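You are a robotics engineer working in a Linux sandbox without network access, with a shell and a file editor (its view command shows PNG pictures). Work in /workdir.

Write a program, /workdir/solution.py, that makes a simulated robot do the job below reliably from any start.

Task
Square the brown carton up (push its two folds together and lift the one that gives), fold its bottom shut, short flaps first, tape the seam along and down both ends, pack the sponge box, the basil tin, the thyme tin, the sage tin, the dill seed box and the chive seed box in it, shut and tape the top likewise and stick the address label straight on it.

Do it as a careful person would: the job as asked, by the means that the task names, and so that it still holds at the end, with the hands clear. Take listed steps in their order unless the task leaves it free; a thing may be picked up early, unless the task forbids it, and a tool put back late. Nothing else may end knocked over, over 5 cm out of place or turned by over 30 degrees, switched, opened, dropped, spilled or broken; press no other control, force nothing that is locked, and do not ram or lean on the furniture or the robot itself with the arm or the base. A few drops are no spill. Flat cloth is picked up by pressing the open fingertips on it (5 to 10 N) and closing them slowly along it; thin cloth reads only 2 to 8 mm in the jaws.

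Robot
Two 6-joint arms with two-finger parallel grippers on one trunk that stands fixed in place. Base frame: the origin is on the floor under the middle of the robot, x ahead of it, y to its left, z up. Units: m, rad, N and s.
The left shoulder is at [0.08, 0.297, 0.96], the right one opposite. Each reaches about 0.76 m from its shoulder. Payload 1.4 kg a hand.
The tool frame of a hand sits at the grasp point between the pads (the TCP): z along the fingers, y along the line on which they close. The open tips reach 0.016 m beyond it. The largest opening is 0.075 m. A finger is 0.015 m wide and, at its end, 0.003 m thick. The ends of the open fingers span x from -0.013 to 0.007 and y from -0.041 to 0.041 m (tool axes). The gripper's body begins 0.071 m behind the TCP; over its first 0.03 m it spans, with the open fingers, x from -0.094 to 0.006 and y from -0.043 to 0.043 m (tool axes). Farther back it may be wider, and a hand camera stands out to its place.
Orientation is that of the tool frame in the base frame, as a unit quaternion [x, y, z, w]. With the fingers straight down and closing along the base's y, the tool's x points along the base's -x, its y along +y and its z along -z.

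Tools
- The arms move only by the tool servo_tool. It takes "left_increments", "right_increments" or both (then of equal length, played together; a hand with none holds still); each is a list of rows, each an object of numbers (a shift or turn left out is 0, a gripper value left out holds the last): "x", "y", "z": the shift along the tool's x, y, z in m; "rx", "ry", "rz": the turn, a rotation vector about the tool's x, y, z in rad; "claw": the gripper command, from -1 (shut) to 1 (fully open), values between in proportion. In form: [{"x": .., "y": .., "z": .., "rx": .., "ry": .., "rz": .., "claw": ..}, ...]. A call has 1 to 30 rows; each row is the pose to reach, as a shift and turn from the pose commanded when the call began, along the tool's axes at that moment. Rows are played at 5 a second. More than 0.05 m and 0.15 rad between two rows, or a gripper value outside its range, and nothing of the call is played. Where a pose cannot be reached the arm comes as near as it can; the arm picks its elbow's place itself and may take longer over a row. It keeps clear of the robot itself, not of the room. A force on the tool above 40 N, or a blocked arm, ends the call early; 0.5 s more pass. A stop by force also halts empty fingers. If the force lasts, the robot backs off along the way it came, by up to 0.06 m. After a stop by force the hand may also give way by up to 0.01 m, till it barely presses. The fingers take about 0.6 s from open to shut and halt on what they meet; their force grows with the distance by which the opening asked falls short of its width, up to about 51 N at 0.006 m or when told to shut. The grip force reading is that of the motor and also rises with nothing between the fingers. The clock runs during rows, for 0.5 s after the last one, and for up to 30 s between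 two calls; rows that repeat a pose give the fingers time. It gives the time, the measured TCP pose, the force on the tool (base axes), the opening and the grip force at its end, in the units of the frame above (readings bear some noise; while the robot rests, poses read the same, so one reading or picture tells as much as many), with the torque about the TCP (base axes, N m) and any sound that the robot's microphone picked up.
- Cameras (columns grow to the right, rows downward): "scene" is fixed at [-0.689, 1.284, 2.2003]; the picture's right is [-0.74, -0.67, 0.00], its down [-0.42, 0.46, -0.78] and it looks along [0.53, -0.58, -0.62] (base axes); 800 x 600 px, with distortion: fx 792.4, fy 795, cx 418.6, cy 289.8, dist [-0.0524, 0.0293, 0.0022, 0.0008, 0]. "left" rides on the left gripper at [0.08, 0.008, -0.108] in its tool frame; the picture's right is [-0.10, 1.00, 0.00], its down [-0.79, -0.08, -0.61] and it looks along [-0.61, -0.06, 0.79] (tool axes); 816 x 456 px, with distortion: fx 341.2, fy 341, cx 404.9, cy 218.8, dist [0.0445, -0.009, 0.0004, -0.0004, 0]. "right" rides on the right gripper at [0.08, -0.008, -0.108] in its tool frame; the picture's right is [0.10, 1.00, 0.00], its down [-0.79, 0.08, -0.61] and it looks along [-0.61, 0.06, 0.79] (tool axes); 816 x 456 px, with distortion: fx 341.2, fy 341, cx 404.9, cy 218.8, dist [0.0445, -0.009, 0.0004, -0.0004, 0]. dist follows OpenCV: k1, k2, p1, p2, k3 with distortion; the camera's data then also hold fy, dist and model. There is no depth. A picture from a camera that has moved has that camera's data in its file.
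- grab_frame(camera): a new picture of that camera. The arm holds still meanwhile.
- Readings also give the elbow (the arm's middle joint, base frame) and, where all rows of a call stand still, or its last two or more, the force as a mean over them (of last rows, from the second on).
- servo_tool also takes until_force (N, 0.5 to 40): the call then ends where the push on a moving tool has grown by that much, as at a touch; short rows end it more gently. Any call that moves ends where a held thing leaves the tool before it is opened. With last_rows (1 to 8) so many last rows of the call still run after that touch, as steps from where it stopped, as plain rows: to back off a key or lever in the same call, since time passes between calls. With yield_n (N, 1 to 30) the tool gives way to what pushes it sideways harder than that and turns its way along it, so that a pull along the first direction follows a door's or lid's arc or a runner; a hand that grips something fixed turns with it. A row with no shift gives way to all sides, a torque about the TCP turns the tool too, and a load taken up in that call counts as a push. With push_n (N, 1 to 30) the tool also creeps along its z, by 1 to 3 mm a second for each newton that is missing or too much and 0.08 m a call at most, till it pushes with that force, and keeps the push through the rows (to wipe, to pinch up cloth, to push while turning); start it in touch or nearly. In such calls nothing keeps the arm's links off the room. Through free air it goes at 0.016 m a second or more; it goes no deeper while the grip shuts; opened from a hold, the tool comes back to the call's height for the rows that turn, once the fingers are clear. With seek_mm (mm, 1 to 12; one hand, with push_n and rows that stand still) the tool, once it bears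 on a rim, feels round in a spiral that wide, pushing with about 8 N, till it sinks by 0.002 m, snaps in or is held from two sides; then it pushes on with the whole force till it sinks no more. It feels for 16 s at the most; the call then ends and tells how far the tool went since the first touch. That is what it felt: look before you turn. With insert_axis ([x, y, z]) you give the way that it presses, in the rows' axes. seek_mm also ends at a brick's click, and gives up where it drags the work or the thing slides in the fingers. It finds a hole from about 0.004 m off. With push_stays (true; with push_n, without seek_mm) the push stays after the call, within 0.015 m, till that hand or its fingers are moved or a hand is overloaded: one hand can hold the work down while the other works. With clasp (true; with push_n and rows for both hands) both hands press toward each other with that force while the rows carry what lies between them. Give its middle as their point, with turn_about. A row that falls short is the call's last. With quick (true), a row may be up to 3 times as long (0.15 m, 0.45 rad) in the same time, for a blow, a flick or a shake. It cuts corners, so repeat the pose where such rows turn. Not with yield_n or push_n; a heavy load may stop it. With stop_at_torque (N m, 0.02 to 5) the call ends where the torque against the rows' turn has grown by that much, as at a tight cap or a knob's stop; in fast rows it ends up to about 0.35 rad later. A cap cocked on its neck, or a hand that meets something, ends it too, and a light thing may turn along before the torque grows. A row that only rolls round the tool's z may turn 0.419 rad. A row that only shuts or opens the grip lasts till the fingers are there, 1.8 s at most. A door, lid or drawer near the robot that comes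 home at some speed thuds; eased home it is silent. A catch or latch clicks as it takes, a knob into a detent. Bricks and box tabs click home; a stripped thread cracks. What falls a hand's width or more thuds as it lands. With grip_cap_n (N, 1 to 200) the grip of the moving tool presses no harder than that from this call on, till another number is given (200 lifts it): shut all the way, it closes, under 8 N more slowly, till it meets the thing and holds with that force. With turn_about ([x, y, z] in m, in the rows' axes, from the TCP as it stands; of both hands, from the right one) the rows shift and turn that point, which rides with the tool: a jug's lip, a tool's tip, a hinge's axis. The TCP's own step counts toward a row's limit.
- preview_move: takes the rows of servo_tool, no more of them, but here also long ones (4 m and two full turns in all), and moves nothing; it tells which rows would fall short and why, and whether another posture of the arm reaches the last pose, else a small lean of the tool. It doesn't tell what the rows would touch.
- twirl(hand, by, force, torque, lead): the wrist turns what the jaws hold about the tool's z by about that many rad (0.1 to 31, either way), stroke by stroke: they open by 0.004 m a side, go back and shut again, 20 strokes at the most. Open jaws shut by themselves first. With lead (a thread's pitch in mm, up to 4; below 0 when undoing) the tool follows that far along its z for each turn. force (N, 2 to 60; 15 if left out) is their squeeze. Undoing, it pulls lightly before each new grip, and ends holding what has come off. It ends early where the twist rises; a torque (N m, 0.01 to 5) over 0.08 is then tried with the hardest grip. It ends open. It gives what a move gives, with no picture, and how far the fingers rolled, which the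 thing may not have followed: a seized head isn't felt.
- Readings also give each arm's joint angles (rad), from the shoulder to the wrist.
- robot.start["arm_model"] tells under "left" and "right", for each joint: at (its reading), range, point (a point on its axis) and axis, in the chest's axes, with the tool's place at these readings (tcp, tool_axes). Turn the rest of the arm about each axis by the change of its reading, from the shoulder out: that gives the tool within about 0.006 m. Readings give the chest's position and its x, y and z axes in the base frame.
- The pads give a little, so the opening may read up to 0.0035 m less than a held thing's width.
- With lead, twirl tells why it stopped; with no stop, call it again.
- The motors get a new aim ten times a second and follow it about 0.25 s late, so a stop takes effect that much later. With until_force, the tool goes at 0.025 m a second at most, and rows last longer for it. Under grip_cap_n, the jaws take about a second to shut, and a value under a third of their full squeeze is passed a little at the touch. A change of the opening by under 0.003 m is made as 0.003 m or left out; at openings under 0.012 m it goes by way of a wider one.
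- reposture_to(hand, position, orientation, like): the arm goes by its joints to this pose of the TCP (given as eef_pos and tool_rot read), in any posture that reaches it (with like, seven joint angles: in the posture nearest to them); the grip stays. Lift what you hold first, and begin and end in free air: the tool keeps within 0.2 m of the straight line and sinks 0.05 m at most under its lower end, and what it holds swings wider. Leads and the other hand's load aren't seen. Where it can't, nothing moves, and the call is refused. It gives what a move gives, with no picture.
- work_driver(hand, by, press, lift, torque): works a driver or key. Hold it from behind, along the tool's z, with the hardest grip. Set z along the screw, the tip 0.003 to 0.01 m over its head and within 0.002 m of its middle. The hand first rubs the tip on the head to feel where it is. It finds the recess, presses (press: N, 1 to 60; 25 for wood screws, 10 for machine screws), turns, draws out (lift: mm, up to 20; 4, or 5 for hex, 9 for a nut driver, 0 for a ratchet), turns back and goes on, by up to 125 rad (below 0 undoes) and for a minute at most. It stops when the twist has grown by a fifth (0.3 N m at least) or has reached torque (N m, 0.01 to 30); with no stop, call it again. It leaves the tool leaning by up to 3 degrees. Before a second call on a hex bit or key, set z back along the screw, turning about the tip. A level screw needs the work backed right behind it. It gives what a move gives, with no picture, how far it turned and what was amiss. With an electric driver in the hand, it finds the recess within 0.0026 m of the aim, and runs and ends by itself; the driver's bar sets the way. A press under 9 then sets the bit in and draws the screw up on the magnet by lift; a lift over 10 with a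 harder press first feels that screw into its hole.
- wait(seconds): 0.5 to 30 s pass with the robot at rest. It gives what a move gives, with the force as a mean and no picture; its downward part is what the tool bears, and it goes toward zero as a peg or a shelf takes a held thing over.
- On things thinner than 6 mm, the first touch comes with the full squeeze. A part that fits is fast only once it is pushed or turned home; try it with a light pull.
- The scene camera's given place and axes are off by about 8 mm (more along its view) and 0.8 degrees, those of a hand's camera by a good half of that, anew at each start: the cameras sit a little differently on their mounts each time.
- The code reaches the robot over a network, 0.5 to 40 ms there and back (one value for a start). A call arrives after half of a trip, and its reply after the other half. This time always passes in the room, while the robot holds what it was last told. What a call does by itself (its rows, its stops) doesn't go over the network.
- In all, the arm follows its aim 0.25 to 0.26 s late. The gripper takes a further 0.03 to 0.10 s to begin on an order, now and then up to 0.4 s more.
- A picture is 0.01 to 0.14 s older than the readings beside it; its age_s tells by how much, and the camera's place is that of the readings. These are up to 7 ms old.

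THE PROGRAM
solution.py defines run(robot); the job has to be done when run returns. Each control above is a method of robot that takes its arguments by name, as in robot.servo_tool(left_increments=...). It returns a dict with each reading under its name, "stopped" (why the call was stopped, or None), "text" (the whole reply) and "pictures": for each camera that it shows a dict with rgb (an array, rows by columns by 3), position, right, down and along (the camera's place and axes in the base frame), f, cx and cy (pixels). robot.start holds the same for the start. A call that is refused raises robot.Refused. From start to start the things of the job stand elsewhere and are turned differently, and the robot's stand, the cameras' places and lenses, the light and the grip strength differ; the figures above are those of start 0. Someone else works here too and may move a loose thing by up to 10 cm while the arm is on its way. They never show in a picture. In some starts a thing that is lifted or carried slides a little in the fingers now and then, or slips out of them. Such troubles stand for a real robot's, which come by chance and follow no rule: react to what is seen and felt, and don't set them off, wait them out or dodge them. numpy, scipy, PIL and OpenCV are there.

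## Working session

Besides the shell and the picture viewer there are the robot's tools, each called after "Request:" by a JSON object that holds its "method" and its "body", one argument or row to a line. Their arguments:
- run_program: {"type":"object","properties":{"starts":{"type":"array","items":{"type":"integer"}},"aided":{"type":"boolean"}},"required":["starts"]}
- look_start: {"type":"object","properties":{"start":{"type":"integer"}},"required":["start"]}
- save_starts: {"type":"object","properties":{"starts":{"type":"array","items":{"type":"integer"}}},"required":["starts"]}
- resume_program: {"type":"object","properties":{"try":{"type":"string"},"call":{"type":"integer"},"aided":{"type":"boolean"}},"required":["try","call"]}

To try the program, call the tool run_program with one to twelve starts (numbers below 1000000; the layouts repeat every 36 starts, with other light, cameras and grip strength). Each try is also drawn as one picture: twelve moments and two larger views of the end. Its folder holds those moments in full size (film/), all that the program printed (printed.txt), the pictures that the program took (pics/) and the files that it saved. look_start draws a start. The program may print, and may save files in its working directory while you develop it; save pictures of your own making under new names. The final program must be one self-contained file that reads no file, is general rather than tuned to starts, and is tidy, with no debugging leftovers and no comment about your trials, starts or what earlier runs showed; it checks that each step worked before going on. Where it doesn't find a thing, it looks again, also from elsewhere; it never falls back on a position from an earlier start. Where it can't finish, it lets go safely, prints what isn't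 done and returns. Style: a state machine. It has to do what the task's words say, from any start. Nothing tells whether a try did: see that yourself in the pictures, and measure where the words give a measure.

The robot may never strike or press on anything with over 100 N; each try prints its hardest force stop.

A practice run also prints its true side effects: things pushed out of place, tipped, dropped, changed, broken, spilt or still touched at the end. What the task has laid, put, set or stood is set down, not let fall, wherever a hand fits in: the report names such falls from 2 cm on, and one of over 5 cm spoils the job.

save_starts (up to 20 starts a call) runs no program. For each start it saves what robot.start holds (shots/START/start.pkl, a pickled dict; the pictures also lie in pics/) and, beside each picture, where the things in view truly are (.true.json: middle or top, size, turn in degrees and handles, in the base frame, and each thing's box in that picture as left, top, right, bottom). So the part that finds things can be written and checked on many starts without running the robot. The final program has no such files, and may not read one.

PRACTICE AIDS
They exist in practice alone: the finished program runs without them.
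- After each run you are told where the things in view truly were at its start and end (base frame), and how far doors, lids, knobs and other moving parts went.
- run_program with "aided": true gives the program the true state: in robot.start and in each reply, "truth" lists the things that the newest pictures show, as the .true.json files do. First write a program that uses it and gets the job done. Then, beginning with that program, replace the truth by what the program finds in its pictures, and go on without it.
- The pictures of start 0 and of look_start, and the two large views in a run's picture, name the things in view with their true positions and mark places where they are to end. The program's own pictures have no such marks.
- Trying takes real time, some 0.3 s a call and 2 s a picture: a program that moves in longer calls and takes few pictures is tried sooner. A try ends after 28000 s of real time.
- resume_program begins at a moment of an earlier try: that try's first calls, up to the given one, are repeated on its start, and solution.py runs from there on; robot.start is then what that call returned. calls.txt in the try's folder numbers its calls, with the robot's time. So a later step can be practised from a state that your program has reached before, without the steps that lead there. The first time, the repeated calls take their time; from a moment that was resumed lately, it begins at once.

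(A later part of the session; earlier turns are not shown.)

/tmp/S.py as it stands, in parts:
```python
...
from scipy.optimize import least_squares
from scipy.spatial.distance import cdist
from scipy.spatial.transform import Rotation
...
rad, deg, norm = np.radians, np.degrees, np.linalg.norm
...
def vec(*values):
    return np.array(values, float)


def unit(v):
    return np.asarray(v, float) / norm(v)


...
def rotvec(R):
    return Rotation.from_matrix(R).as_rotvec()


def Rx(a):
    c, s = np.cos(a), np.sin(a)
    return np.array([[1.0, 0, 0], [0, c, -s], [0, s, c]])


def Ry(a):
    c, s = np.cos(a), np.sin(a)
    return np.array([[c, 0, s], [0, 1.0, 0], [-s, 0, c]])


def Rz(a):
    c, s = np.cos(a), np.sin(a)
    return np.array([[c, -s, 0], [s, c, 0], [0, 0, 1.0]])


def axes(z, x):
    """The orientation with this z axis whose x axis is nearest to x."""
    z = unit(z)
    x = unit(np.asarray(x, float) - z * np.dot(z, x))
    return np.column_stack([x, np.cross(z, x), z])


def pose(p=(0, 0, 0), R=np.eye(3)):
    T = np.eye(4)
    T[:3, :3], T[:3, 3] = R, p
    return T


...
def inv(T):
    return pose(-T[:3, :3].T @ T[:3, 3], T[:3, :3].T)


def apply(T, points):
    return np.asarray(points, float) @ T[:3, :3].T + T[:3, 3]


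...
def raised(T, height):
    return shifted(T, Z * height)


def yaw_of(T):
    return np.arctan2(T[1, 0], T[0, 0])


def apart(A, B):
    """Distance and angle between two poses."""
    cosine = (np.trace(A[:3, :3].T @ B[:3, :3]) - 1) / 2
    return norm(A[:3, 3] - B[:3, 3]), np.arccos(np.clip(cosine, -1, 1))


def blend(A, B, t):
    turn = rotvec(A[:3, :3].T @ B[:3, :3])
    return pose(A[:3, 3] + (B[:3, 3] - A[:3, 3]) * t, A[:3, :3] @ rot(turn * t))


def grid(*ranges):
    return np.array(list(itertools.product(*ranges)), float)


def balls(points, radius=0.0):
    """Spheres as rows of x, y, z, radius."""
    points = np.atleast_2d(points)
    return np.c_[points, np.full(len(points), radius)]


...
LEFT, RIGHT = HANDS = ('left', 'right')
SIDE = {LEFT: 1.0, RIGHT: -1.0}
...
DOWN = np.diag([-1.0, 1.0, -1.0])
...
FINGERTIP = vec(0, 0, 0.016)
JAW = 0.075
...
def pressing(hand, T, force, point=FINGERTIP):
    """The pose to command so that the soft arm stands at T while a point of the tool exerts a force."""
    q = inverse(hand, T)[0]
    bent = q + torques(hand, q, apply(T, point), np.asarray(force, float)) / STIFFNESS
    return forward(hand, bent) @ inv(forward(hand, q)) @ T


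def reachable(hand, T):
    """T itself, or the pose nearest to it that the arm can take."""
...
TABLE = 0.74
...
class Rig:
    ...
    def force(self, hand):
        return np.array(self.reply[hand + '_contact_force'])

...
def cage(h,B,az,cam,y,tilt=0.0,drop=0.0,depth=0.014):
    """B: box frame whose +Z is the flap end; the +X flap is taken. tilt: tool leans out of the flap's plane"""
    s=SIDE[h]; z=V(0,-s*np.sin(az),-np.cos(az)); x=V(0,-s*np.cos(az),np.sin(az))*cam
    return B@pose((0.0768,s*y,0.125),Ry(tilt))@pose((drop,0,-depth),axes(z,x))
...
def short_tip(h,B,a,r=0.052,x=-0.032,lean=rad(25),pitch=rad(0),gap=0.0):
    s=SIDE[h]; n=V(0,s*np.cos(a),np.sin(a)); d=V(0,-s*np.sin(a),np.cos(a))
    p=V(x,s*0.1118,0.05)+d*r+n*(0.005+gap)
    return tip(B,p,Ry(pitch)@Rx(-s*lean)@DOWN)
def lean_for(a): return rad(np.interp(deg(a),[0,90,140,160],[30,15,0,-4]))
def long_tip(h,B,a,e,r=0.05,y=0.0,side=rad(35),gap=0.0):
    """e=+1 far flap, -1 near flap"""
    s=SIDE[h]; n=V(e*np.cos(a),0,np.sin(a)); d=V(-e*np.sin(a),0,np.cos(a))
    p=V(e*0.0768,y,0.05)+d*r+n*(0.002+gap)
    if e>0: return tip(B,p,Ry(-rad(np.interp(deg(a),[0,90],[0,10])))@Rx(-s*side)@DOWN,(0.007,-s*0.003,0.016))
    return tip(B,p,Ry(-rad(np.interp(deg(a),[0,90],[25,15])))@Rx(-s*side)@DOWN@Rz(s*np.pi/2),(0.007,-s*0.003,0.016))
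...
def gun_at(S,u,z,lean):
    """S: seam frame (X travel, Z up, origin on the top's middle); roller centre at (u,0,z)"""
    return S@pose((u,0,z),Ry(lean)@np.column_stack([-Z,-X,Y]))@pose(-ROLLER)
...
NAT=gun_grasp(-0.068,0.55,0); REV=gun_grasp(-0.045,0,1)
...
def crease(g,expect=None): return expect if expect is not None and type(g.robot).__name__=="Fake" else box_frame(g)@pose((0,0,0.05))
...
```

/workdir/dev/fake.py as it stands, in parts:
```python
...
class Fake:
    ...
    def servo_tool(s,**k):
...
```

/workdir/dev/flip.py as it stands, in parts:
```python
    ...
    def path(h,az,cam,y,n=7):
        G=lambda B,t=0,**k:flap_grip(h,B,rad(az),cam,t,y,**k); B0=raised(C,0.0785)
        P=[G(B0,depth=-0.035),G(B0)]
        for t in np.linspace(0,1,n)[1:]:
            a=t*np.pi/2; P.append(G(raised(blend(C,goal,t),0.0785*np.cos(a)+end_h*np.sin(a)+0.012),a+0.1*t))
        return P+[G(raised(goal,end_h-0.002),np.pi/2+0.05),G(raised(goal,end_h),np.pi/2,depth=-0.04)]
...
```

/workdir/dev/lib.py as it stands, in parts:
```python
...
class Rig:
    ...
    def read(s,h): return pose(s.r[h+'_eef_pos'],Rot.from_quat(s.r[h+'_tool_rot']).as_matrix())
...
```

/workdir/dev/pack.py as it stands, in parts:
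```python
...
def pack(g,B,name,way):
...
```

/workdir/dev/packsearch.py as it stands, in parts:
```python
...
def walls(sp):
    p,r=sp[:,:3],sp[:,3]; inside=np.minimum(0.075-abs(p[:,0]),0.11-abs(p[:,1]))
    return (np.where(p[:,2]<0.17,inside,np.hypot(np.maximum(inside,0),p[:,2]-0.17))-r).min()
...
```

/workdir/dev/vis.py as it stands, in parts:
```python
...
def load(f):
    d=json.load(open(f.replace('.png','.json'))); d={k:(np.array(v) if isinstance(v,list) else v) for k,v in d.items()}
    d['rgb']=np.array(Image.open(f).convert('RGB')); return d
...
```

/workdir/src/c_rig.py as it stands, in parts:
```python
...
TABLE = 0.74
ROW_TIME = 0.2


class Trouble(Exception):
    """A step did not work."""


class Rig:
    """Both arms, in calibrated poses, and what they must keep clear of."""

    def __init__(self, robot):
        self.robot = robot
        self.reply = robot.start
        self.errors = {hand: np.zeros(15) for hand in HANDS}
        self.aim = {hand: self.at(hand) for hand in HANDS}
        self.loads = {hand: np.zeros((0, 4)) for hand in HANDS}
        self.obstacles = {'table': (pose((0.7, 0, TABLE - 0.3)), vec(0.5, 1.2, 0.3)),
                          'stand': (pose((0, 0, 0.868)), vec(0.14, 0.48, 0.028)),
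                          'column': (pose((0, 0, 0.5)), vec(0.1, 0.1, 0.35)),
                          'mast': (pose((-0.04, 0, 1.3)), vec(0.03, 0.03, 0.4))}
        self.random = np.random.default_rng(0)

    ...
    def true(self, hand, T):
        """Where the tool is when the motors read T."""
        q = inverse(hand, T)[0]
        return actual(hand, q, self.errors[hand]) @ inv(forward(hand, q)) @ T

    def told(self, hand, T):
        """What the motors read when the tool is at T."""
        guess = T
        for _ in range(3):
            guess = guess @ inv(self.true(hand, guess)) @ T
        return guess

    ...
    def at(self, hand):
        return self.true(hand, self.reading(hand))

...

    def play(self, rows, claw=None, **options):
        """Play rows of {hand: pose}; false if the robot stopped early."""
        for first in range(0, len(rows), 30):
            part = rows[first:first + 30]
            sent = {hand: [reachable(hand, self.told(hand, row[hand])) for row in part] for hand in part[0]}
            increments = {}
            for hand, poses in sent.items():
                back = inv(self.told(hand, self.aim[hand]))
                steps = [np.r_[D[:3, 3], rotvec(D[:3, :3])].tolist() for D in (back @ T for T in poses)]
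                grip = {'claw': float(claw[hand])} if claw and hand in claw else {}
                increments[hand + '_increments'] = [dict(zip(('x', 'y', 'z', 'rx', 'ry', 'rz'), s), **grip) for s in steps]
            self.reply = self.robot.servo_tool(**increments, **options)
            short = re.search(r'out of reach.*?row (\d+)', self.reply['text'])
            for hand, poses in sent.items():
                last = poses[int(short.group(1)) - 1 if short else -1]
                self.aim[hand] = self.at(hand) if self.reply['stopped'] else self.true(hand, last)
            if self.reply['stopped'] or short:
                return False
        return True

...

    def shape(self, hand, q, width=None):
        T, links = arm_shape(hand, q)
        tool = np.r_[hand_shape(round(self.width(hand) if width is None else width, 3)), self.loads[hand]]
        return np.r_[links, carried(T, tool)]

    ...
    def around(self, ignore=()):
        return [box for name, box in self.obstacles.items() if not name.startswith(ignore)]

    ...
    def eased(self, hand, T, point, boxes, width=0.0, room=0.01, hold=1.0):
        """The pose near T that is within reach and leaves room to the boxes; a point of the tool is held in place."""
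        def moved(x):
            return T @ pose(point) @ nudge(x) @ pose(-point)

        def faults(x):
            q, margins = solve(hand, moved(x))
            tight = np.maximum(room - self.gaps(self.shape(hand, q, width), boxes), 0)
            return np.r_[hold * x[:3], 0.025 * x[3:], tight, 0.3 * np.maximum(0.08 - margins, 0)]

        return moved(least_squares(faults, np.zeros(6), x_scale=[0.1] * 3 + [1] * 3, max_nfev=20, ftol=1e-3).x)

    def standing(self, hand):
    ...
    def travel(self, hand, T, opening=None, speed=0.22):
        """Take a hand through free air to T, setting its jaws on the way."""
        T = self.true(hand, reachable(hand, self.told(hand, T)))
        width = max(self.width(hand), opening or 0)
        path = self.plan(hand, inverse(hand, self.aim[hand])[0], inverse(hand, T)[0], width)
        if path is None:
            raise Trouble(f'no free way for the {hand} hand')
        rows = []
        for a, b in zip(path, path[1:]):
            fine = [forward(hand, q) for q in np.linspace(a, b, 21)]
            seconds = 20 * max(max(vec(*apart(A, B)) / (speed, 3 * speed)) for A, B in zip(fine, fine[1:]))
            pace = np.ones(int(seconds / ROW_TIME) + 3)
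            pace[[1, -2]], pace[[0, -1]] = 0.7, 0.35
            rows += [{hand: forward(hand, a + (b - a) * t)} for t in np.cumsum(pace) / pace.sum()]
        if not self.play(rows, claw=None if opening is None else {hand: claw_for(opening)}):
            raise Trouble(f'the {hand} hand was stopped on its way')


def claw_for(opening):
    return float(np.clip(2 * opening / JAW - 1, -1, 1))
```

View /tmp/m.png

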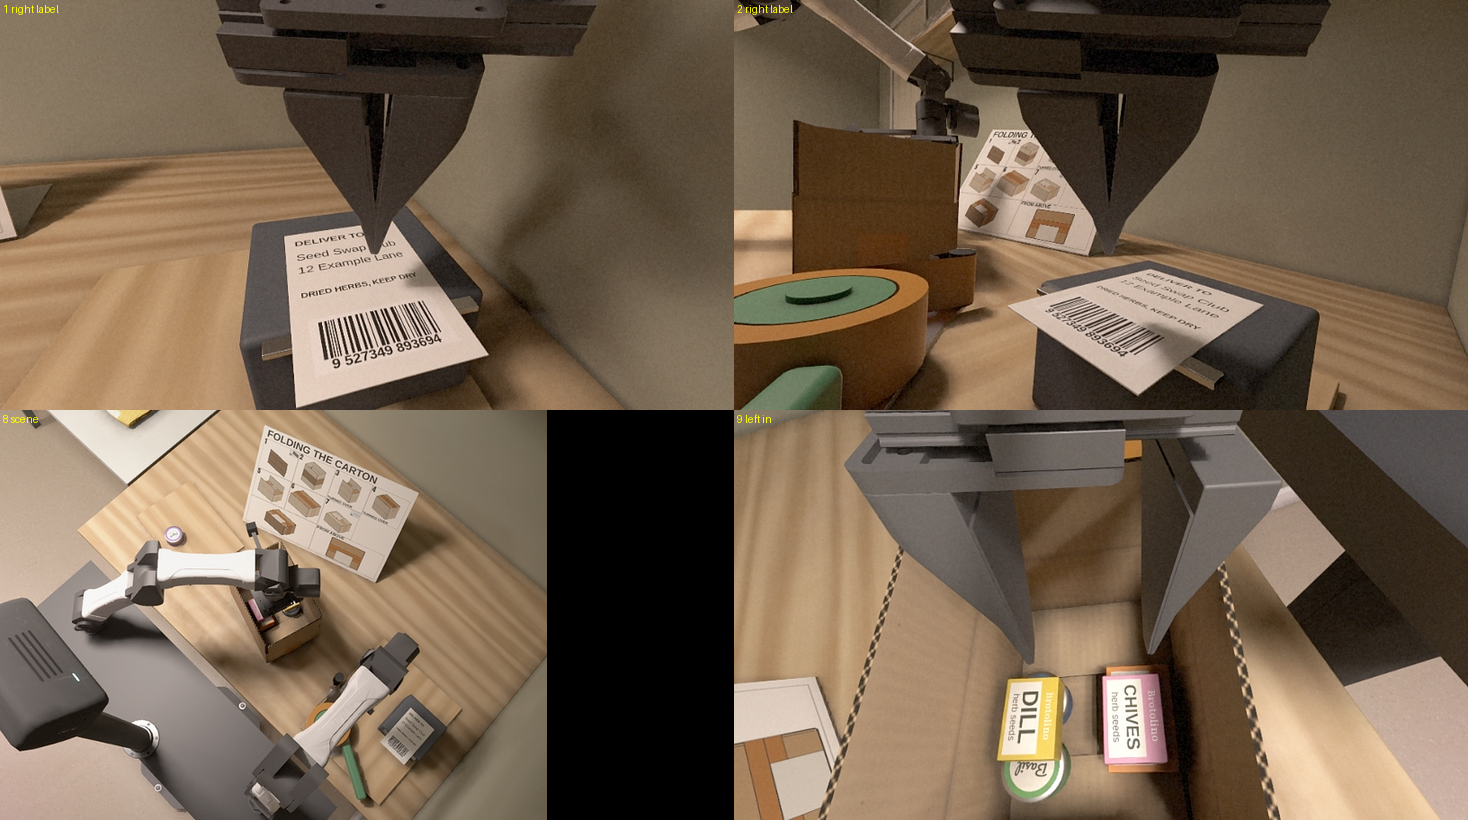

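```bash
cd /workdir
mkdir -p old; cp -r src old/src_ctx8
python - <<'E'
p='/workdir/src/c_rig.py'; s=open(p).read()
s=s.replace('''class Trouble(Exception):
    """A step did not work."""
''','''class Trouble(Exception):
    """A step did not work."""


class Slipped(Trouble):
    """A held thing left the fingers."""
''')
a=s.index("    def play("); b=s.index("    def shape(")
s=s[:a]+'''    def play(self, rows, opening=None, **options):
        """Play rows of {hand: pose}; opening is {hand: metres between the jaws}, with 0 for shut."""
        for first in range(0, len(rows), 30):
            part = rows[first:first + 30]
            sent = {hand: [reachable(hand, self.told(hand, row[hand])) for row in part] for hand in part[0]}
            increments = {}
            for hand, poses in sent.items():
                back = inv(self.told(hand, self.aim[hand]))
                steps = [np.r_[D[:3, 3], rotvec(D[:3, :3])].tolist() for D in (back @ T for T in poses)]
                claw = {'claw': min(2 * float(opening[hand]) / JAW - 1, 1)} if hand in (opening or ()) else {}
                increments[hand + '_increments'] = [dict(zip(('x', 'y', 'z', 'rx', 'ry', 'rz'), s), **claw) for s in steps]
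            try:
                self.reply = self.robot.servo_tool(**increments, **options)
            except self.robot.Refused as refusal:
                raise Trouble(f'a move was refused: {refusal}')
            stopped, short = self.reply['stopped'], re.search(r'out of reach.*?row (\\d+)', self.reply['text'])
            for hand, poses in sent.items():
                self.aim[hand] = self.at(hand) if stopped else self.true(hand, poses[int(short.group(1)) - 1 if short else -1])
            if stopped or short:
                raise (Slipped if 'left the tool' in (stopped or '') else Trouble)(stopped or 'a pose was out of reach')

    def move(self, *stops, speed=0.1, turn=0.5, dwell=0, **options):
        """Move the hands together in straight lines through stops of {hand: pose}."""
        rows, last = [], {hand: self.aim[hand] for stop in stops for hand in stop}
        for stop in stops:
            goal = {**last, **stop}
            seconds = max(max(vec(*apart(last[hand], goal[hand])) / (speed, turn)) for hand in goal)
            count = max(1, int(np.ceil(seconds / ROW_TIME - 0.01)))
            rows += [{hand: blend(last[hand], goal[hand], k / count) for hand in goal} for k in range(1, count + 1)]
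            last = goal
        self.play(rows + [last] * dwell, **options)

    def follow(self, hand, *poses, **options):
        self.move(*({hand: T} for T in poses), **options)

    def grip(self, hand, opening, force=200):
        self.play([{hand: self.aim[hand]}] * 5, {hand: opening}, grip_cap_n=force)

    def wait(self, seconds):
        self.reply = self.robot.wait(seconds=seconds)

'''+s[b:]
s=s.replace('''        return moved(least_squares(faults, np.zeros(6), x_scale=[0.1] * 3 + [1] * 3, max_nfev=20, ftol=1e-3).x)
''','''        if not faults(np.zeros(6)).any():
            return T
        return moved(least_squares(faults, np.zeros(6), x_scale=[0.1] * 3 + [1] * 3, max_nfev=20, ftol=1e-3).x)

    def poised(self, hand, T, force=NO_FORCE, point=FINGERTIP, width=0.0):
        """The command that has a point of the tool, placed as at T, exert a force on the carton."""
        T = self.eased(hand, T, point, self.around(('carton', 'table')), width, room=0.008, hold=5)
        return pressing(hand, T, force, point)
''')
s=s.replace('''        if not self.play(rows, claw=None if opening is None else {hand: claw_for(opening)}):
            raise Trouble(f'the {hand} hand was stopped on its way')


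def claw_for(opening):
    return float(np.clip(2 * opening / JAW - 1, -1, 1))
''','''        self.play(rows, None if opening is None else {hand: opening})
''')
s=s.replace("ROW_TIME = 0.2\n","ROW_TIME = 0.2\nNO_FORCE, NO_LOAD = np.zeros(3), np.zeros((0, 4))\n").replace("{hand: np.zeros((0, 4)) for hand in HANDS}","dict.fromkeys(HANDS, NO_LOAD)")
open(p,'w').write(s)
E
grep -n "out of reach" -r runs/*/printed.txt | head -3; grep -c . runs/066_start13/calls.txt; python - <<'E'
import pickle
for s in (0,1,3,5,12,13,17):
    import json
    d={}
    for c in ('scene','left','right'):
        for t in json.load(open(f'/workdir/shots/{s}/pics/000_{c}.true.json'))['things']: d[t['name']]=t
    print(s,[n for n in d if 'carton' not in n])
print(json.load(open(f'/workdir/shots/13/pics/000_scene.true.json')).keys())
E
```

```text
runs/002_start3/printed.txt:12:left hand out of reach, approached as far as the arm can: row 3 (row 3: joint 4 at its end (1 is at the shoulder); short by 0.01 m and 0.0 rad)
runs/002_start3/printed.txt:24:chest axes: [[1.0, 0.0, 0.0], [0.0, 1.0, 0.0], [0.0, 0.0, 1.0]] ['stopped', 'text', 'clock', 'left_eef_pos', 'left_tool_rot', 'left_contact_force', 'left_wrist_torque', 'left_gripper_width', 'left_grasp_force', 'left_joint angles', 'left_elbow', 'left hand out of reach, approached as far as the arm can', 'right_eef_pos', 'right_tool_rot', 'right_contact_force', 'right_wrist_torque', 'right_gripper_width', 'right_grasp_force', 'right_joint angles', 'right_elbow', "left joints allow a turn about the tool's z of", "right joints allow a turn about the tool's z of", 'chest position', 'chest axes', 'truth', 'pictures'] []
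runs/019_start13/printed.txt:5:  STOP 16.0 None ['right hand out of reach, approached as far as the arm can: row 27 (row 27: joint 6 at its end (1 is at the shoulder); short by 0.006 m and 0.105 rad)']
230
0 ['sponge box', 'basil tin', 'thyme tin', 'sage tin', 'dill seed box', 'chive seed box', 'address label', 'goods board']
1 ['sponge box', 'basil tin', 'thyme tin', 'sage tin', 'dill seed box', 'chive seed box']
3 ['sponge box', 'basil tin', 'thyme tin', 'sage tin', 'dill seed box', 'chive seed box', 'address label']
5 ['sponge box', 'basil tin', 'thyme tin', 'sage tin', 'dill seed box', 'chive seed box', 'address label']
12 ['sponge box', 'basil tin', 'thyme tin', 'sage tin', 'dill seed box', 'chive seed box', 'address label', 'goods board']
13 ['sponge box', 'basil tin', 'thyme tin', 'sage tin', 'dill seed box', 'chive seed box', 'address label', 'goods board']
17 ['sponge box', 'basil tin', 'thyme tin', 'sage tin', 'dill seed box', 'chive seed box', 'address label', 'goods board']
dict_keys(['time_s', 'things'])
```

```bash
cd /workdir; cat > src/e_things.py <<'E'
# ------------------------------------------------------------------ the things on the table

WALL, END = 0.0785, 0.1135  # half the carton's outer width and length
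BOARD, FLAP, HEIGHT = 0.0035, 0.075, 0.1
BOTTOM_UP, UPRIGHT = TABLE + 0.176, TABLE + 0.103  # heights of the upper crease
TRAY_TOP = TABLE + 0.009
TRAY = vec(0.095, 0.135, 0.0045)

GUN_HEIGHT, HANDLE_WIDTH = TABLE + 0.038, 0.022
ROLLER, GUN_CENTRE, GUN_WEIGHT = vec(0.141, -0.05, 0), vec(0.035, 0, -0.005), vec(0, 0, 2.9)
GUN_SHAPE = np.r_[balls(grid(np.linspace(-0.137, -0.02, 6), [-0.017], [0]), 0.017),
                  balls([(0.04 + 0.03 * np.cos(a), 0.012 + 0.03 * np.sin(a), 0) for a in rad(range(0, 360, 45))], 0.027),
                  balls(grid((0.1, 0.125), [-0.04], [0]), 0.027)]
LABEL, LABEL_HEIGHT = vec(0.057, 0.038, 0), TABLE + 0.084


@dataclass
class Ware:
    """One of the goods: its size, its place on the tray, and where it goes in the carton."""
    name: str
    size: np.ndarray
    on_tray: tuple
    across: float
    along: tuple
    base: float = 0.0

    @property
    def round(self):
        return self.size[0] == self.size[1]


TIN, SEED_BOX = vec(0.05, 0.05, 0.032), vec(0.06, 0.042, 0.024)
WARES = [Ware('sponge box', vec(0.08, 0.052, 0.042), (-0.047, 0.082), -0.008, (0.005, 0.005)),
         Ware('basil tin', TIN, (0.05, -0.088), 0.04, (0.032, 0.032)),
         Ware('thyme tin', TIN, (0.05, 0), 0.04, (-0.02, 0.03)),
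         Ware('sage tin', TIN, (0.05, 0.088), 0.04, (-0.023, -0.023)),
         Ware('dill seed box', SEED_BOX, (-0.047, -0.09), 0.039, (0, 0), base=0.03),
         Ware('chive seed box', SEED_BOX, (-0.047, -0.008), -0.03, (0, 0), base=0.04)]


def standing_at(x, y, yaw, z=TABLE):
    return pose((x, y, z), Rz(yaw))


def on_table(T):
    return standing_at(T[0, 3], T[1, 3], yaw_of(T))


def corners(half):
    return grid(*((-h, h) if h else [0] for h in half))


class Bench:
    """What is known of the things on the table, kept as the rig's obstacles."""

    def __init__(self, rig):
        self.obstacles = rig.obstacles
        self.marks = np.zeros((0, 2))
        self.station = self.gun = None
        self.wares = {}

    def stands_on_table(self, T, half):
        self.marks = np.r_[self.marks, apply(T, corners(half))[:, :2]]

    def on_the_table(self, points):
        """How far points lie inside the part of the table that things were seen to stand on."""
        planes = ConvexHull(self.marks).equations
        return -(points[:, :2] @ planes[:, :2].T + planes[:, 2]).max()

    def set_poster(self, foot):
        self.obstacles['poster'] = foot @ pose(R=Ry(rad(30))) @ pose((0.1, 0, 0.15)), vec(0.1, 0.215, 0.155)
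        self.stands_on_table(foot, (0, 0.21, 0))

    def set_tray(self, T):
        self.obstacles['tray'] = raised(on_table(T), TRAY[2]), TRAY
        self.stands_on_table(T, TRAY)

    def set_station(self, T):
        """T is the tape gun's own place, on a board that it shares with the label feeder."""
        self.station = T
        board = T @ pose((0, -0.068, -0.0335)), vec(0.165, 0.135, 0.0045)
        edge = apply(board[0], corners(board[1]))[:, 1].min()
        self.obstacles.update({'board': board, 'feeder': (T @ pose((0.008, -0.137, 0.01)), vec(0.075, 0.06, 0.039)),
                               'wall': (pose((0.5, edge - 0.265, 1.2)), vec(1, 0.2, 1))})
        self.stands_on_table(*board)

    def set_gun(self, T):
        self.gun = T
        self.forget('gun')
        if T is not None:
            self.obstacles.update({'gun roll': (T @ pose((0.04, 0.012, 0)), vec(0.05, 0.05, 0.029)),
                                   'gun nose': (T @ pose((0.11, -0.035, 0)), vec(0.045, 0.03, 0.029)),
                                   'gun handle': (T @ pose((-0.08, -0.017, 0)), vec(0.073, 0.013, 0.018))})

    def set_ware(self, ware, T):
        self.wares[ware.name] = T
        self.forget(ware.name)
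        if T is not None:
            self.obstacles[ware.name] = T, ware.size / 2

    def set_carton(self, T, low, high):
        self.obstacles['carton'] = T @ pose((np.array(low) + high) / 2), (np.array(high) - low) / 2

    def set_box(self, B, flaps):
        """The standing carton; its flaps stand so high over the crease."""
        self.set_carton(B, (-WALL, -END, TABLE - B[2, 3]), (WALL, END, flaps))

    def forget(self, prefix):
        for name in [name for name in self.obstacles if name.startswith(prefix)]:
            del self.obstacles[name]


E
cat > src/g_touches.py <<'E'
# ------------------------------------------------------------------ how the hands meet the things
# A touch is a tool pose and the force that its fingertip exerts, both in the carton's frame: x across
# the carton and away from the robot, y along it to the left, z up.


def fingertip(p, R, point=FINGERTIP):
    return pose(p, R) @ pose(-np.asarray(point))


def leaning(hand, lean, pitch=0.0):
    """Fingers down, with the wrist leaning out to the hand's own side."""
    return Ry(pitch) @ Rx(-SIDE[hand] * lean) @ DOWN


def on_flat(height, force=0.0):
    """Both hands on top of the flat carton."""
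    return {hand: (fingertip((-0.01, 0.105 * side - 0.075, height), leaning(hand, 0.35, -0.15)), -Z * force)
            for hand, side in SIDE.items()}


def at_folds(angle, force=0.0, shift=0.0, gap=0.0, height=0.0):
    """The left hand stops one fold of the flat carton while the right one lifts the other by an angle."""
    stop = vec(-0.01, 0.112 + gap, 0.003)
    fold = vec(-0.01, -0.11 - gap - 0.152 * np.cos(angle), max(0.002 + 0.152 * np.sin(angle), 0.007))
    push, offset = unit(stop - fold) * force, vec(0, shift, height)
    return {LEFT: (fingertip(stop + offset, leaning(LEFT, 0.5, -0.15)), -push),
            RIGHT: (fingertip(fold + offset, leaning(RIGHT, 0.5 + 0.1 * min(angle, 1.3), -0.15)), push)}


def rising(lying, goal, angle, lift=0.0):
    """The middle of the open tube on its way from lying to standing, with z toward its bottom flaps."""
    height = WALL * np.cos(angle) + (HEIGHT / 2 + FLAP) * np.sin(angle) + lift
    return raised(blend(lying, goal, angle / (np.pi / 2)), height) @ pose(R=Ry(angle - np.pi / 2))


def on_flap(hand, slant, tilt=0.0, drop=0.0, depth=0.028):
    """The jaws round the edge of the tube's upper long flap, in the frame that rising gives."""
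    side = SIDE[hand]
    R = axes((0, -side * np.sin(slant), -np.cos(slant)), (0, side * np.cos(slant), -np.sin(slant)))
    return pose((WALL - BOARD / 2, side * 0.04, HEIGHT / 2 + FLAP), Ry(tilt)) @ pose((drop, 0, -depth), R)


def flipping(hand, slant, lying, goal):
    """The poses that stand the tube up: lift the flap's edge with open jaws, then pinch it and turn it upright."""
    start, caged = rising(lying, goal, 0), rad(30)
    reach = [start @ on_flap(hand, slant, caged, depth=depth) for depth in (-0.035, 0.028)]
    tip = [rising(lying, goal, a) @ on_flap(hand, slant, caged - a, 0.02) for a in np.linspace(0, caged, 3)]
    pinch = rising(lying, goal, caged) @ on_flap(hand, slant, depth=0.02)
    turn = [rising(lying, goal, a, 0.025) @ on_flap(hand, slant, depth=0.02) for a in np.linspace(caged, np.pi / 2, 6)]
    return reach, tip, pinch, turn


def at_ends(gap=0.0, force=0.0, height=-0.022):
    """The closed fingertips on the two short walls."""
    return {hand: (fingertip((0, side * (END + 0.003 + gap), height), leaning(hand, rad(30), 0.3 * side - 0.4)),
                   -Y * side * force) for hand, side in SIDE.items()}


def on_short_flaps(angle, force=0.0, gap=0.0):
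    touches, lean = {}, rad(np.interp(deg(angle), (0, 90, 140, 160), (30, 15, 0, -4)))
    for hand, side in SIDE.items():
        out, along = vec(0, side * np.cos(angle), np.sin(angle)), vec(0, -side * np.sin(angle), np.cos(angle))
        radius = np.interp(deg(angle), (90, 170), (0.052, 0.044))
        p = vec(-0.032, side * (END - BOARD / 2), 0) + along * radius + out * (0.005 + gap)
        touches[hand] = fingertip(p, leaning(hand, lean)), -out * force
    return touches


def on_long_flap(hand, angle, radius, force=NO_FORCE, gap=0.0):
    """The left hand works the far flap and the right hand the near one; a force's x points inward."""
    side = SIDE[hand]
    out, along = vec(side * np.cos(angle), 0, np.sin(angle)), vec(-side * np.sin(angle), 0, np.cos(angle))
    p = vec(side * (WALL - BOARD / 2), 0, 0) + along * radius + out * (0.002 + gap)
    if hand == LEFT:
        R = leaning(hand, rad(45), -angle / 9)
    else:
        R = leaning(hand, rad(45), angle / 9 - rad(25)) @ Rz(-np.pi / 2)
    return fingertip(p, R, (0.007, -side * 0.003, 0.016)), force * vec(-side, 1, 1)


def astride(height=0.0, force=NO_FORCE):
    """The left hand's open fingers on both long flaps."""
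    return {LEFT: (fingertip((0, 0.05, 0.004 + height), leaning(LEFT, rad(15)) @ Rz(np.pi / 2), (0.007, 0, 0.016)), force)}


def on_corner(height=0.0, force=0.0):
    """The left fingertip on the far corner of the top, out of the tape gun's way."""
    return {LEFT: (fingertip((0.062, 0.08, 0.01 + height), Rz(rad(55)) @ Ry(rad(64)) @ DOWN @ Rz(rad(120))), -Z * force)}


def on_axle(x, z, pitch, gap=0.0, force=0.0):
    """The closed fingertips as an axle through the short walls, for the carton to swing on."""
    return {hand: (fingertip((x - 0.004 * side, side * (END + 0.002 + gap), z), leaning(hand, rad(38), pitch)),
                   force * vec(0, -side, 0.07)) for hand, side in SIDE.items()}


def on_seam(along, height, lean=0.0):
    """The tape gun with its roller so far along the seam and over the top, leaning forward by some degrees."""
    return pose((0, along, 0.003 + height), Rx(-rad(lean)) @ np.column_stack([-Z, -Y, -X])) @ pose(-ROLLER)


def parked(station):
    """The gun turned on its board so that the right hand can take it either way round."""
    return station @ pose((-0.12, 0.015, 0), Rz(rad(60))) @ pose((-0.04, -0.012, 0))


# The right tool in the gun's frame: for moving it about, and for taping with its nose down.
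CARRYING_HOLD = pose((-0.068, -0.017, 0), Ry(-0.55) @ DOWN)
TAPING_HOLD = pose((-0.045, -0.017, 0), DOWN @ Rz(np.pi))


def bearing(G, hold, force=NO_FORCE):
    """The right hand's command for having the gun at G, with its roller exerting a force."""
    T, back = G @ hold, inv(hold)
    return pressing(RIGHT, T, GUN_WEIGHT, apply(back, GUN_CENTRE)) @ inv(T) @ pressing(RIGHT, T, force, apply(back, ROLLER))


def packing_lean(along):
    """The hand fits in the carton only if it leans the more, the farther along it reaches."""
    return rad(5) + 6.5 * along


def on_ware(ware, lean):
    return fingertip((0, 0, ware.size[2] / 2 - 0.015), Ry(-lean) @ np.diag([1.0, -1, -1]))


def in_carton(ware, lean, across, along, height):
    """The left tool holding a ware so high over the carton's floor, in the floor's frame."""
    R = Rz(np.pi / 2) @ Rx(-8 * across) @ Ry(lean - packing_lean(along))
    return pose((across, along, height + ware.size[2] / 2), R) @ on_ware(ware, lean)


def shaft(floor):
    """The open carton's walls and flaps, as boxes."""
    sides = ((WALL - BOARD, END), (END - BOARD, WALL)) * 2
    return [(floor @ pose(R=Rz(k * np.pi / 2)) @ pose((inside + 0.03, 0, 0.085)), vec(0.03, span + 0.06, 0.085))
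            for k, (inside, span) in enumerate(sides)]


E
sed -i 's/^from scipy.spatial.distance import cdist/from scipy.spatial import ConvexHull\nfrom scipy.spatial.distance import cdist/' src/a_geometry.py
python - <<'E'
import sys; sys.path.insert(0,'/tmp')
from S import *
ns={}; exec(''.join(open(f'/workdir/src/{f}').read() for f in ('a_geometry.py','b_arms.py','c_rig.py','d_sight.py','e_things.py','g_touches.py')),ns)
Bc=np.eye(4); S=Bc@pose((0,0,0.003),Rz(np.pi/2)); Bm=pose((0,0,-0.05))
print(abs(gun_at(S,0.05,0.01,rad(26))-ns['on_seam'](0.05,0.01,26)).max())
for h in HANDS:
    print(abs(long_tip(h,Bm,0.7,SIDE[h],r=0.06,side=rad(45))-ns['on_long_flap'](h,0.7,0.06)[0]).max(),abs(short_tip(h,Bm,0.7,lean=lean_for(0.7))-ns['on_short_flaps'](0.7)[h][0]).max(),abs(cage(h,Bc,0.5,-1,0.04,0.3,0.01,0.028)-ns['on_flap'](h,0.5,0.3,0.01)).max())
print(abs(NAT-ns['CARRYING_HOLD']).max(),abs(REV-ns['TAPING_HOLD']).max())
E
```

```text
6.123233995736766e-17
4.999999999999449e-05 4.999999999999449e-05 4.999999999999449e-05
4.999999999999449e-05 4.999999999999449e-05 4.999999999999449e-05
0.0 0.0
```

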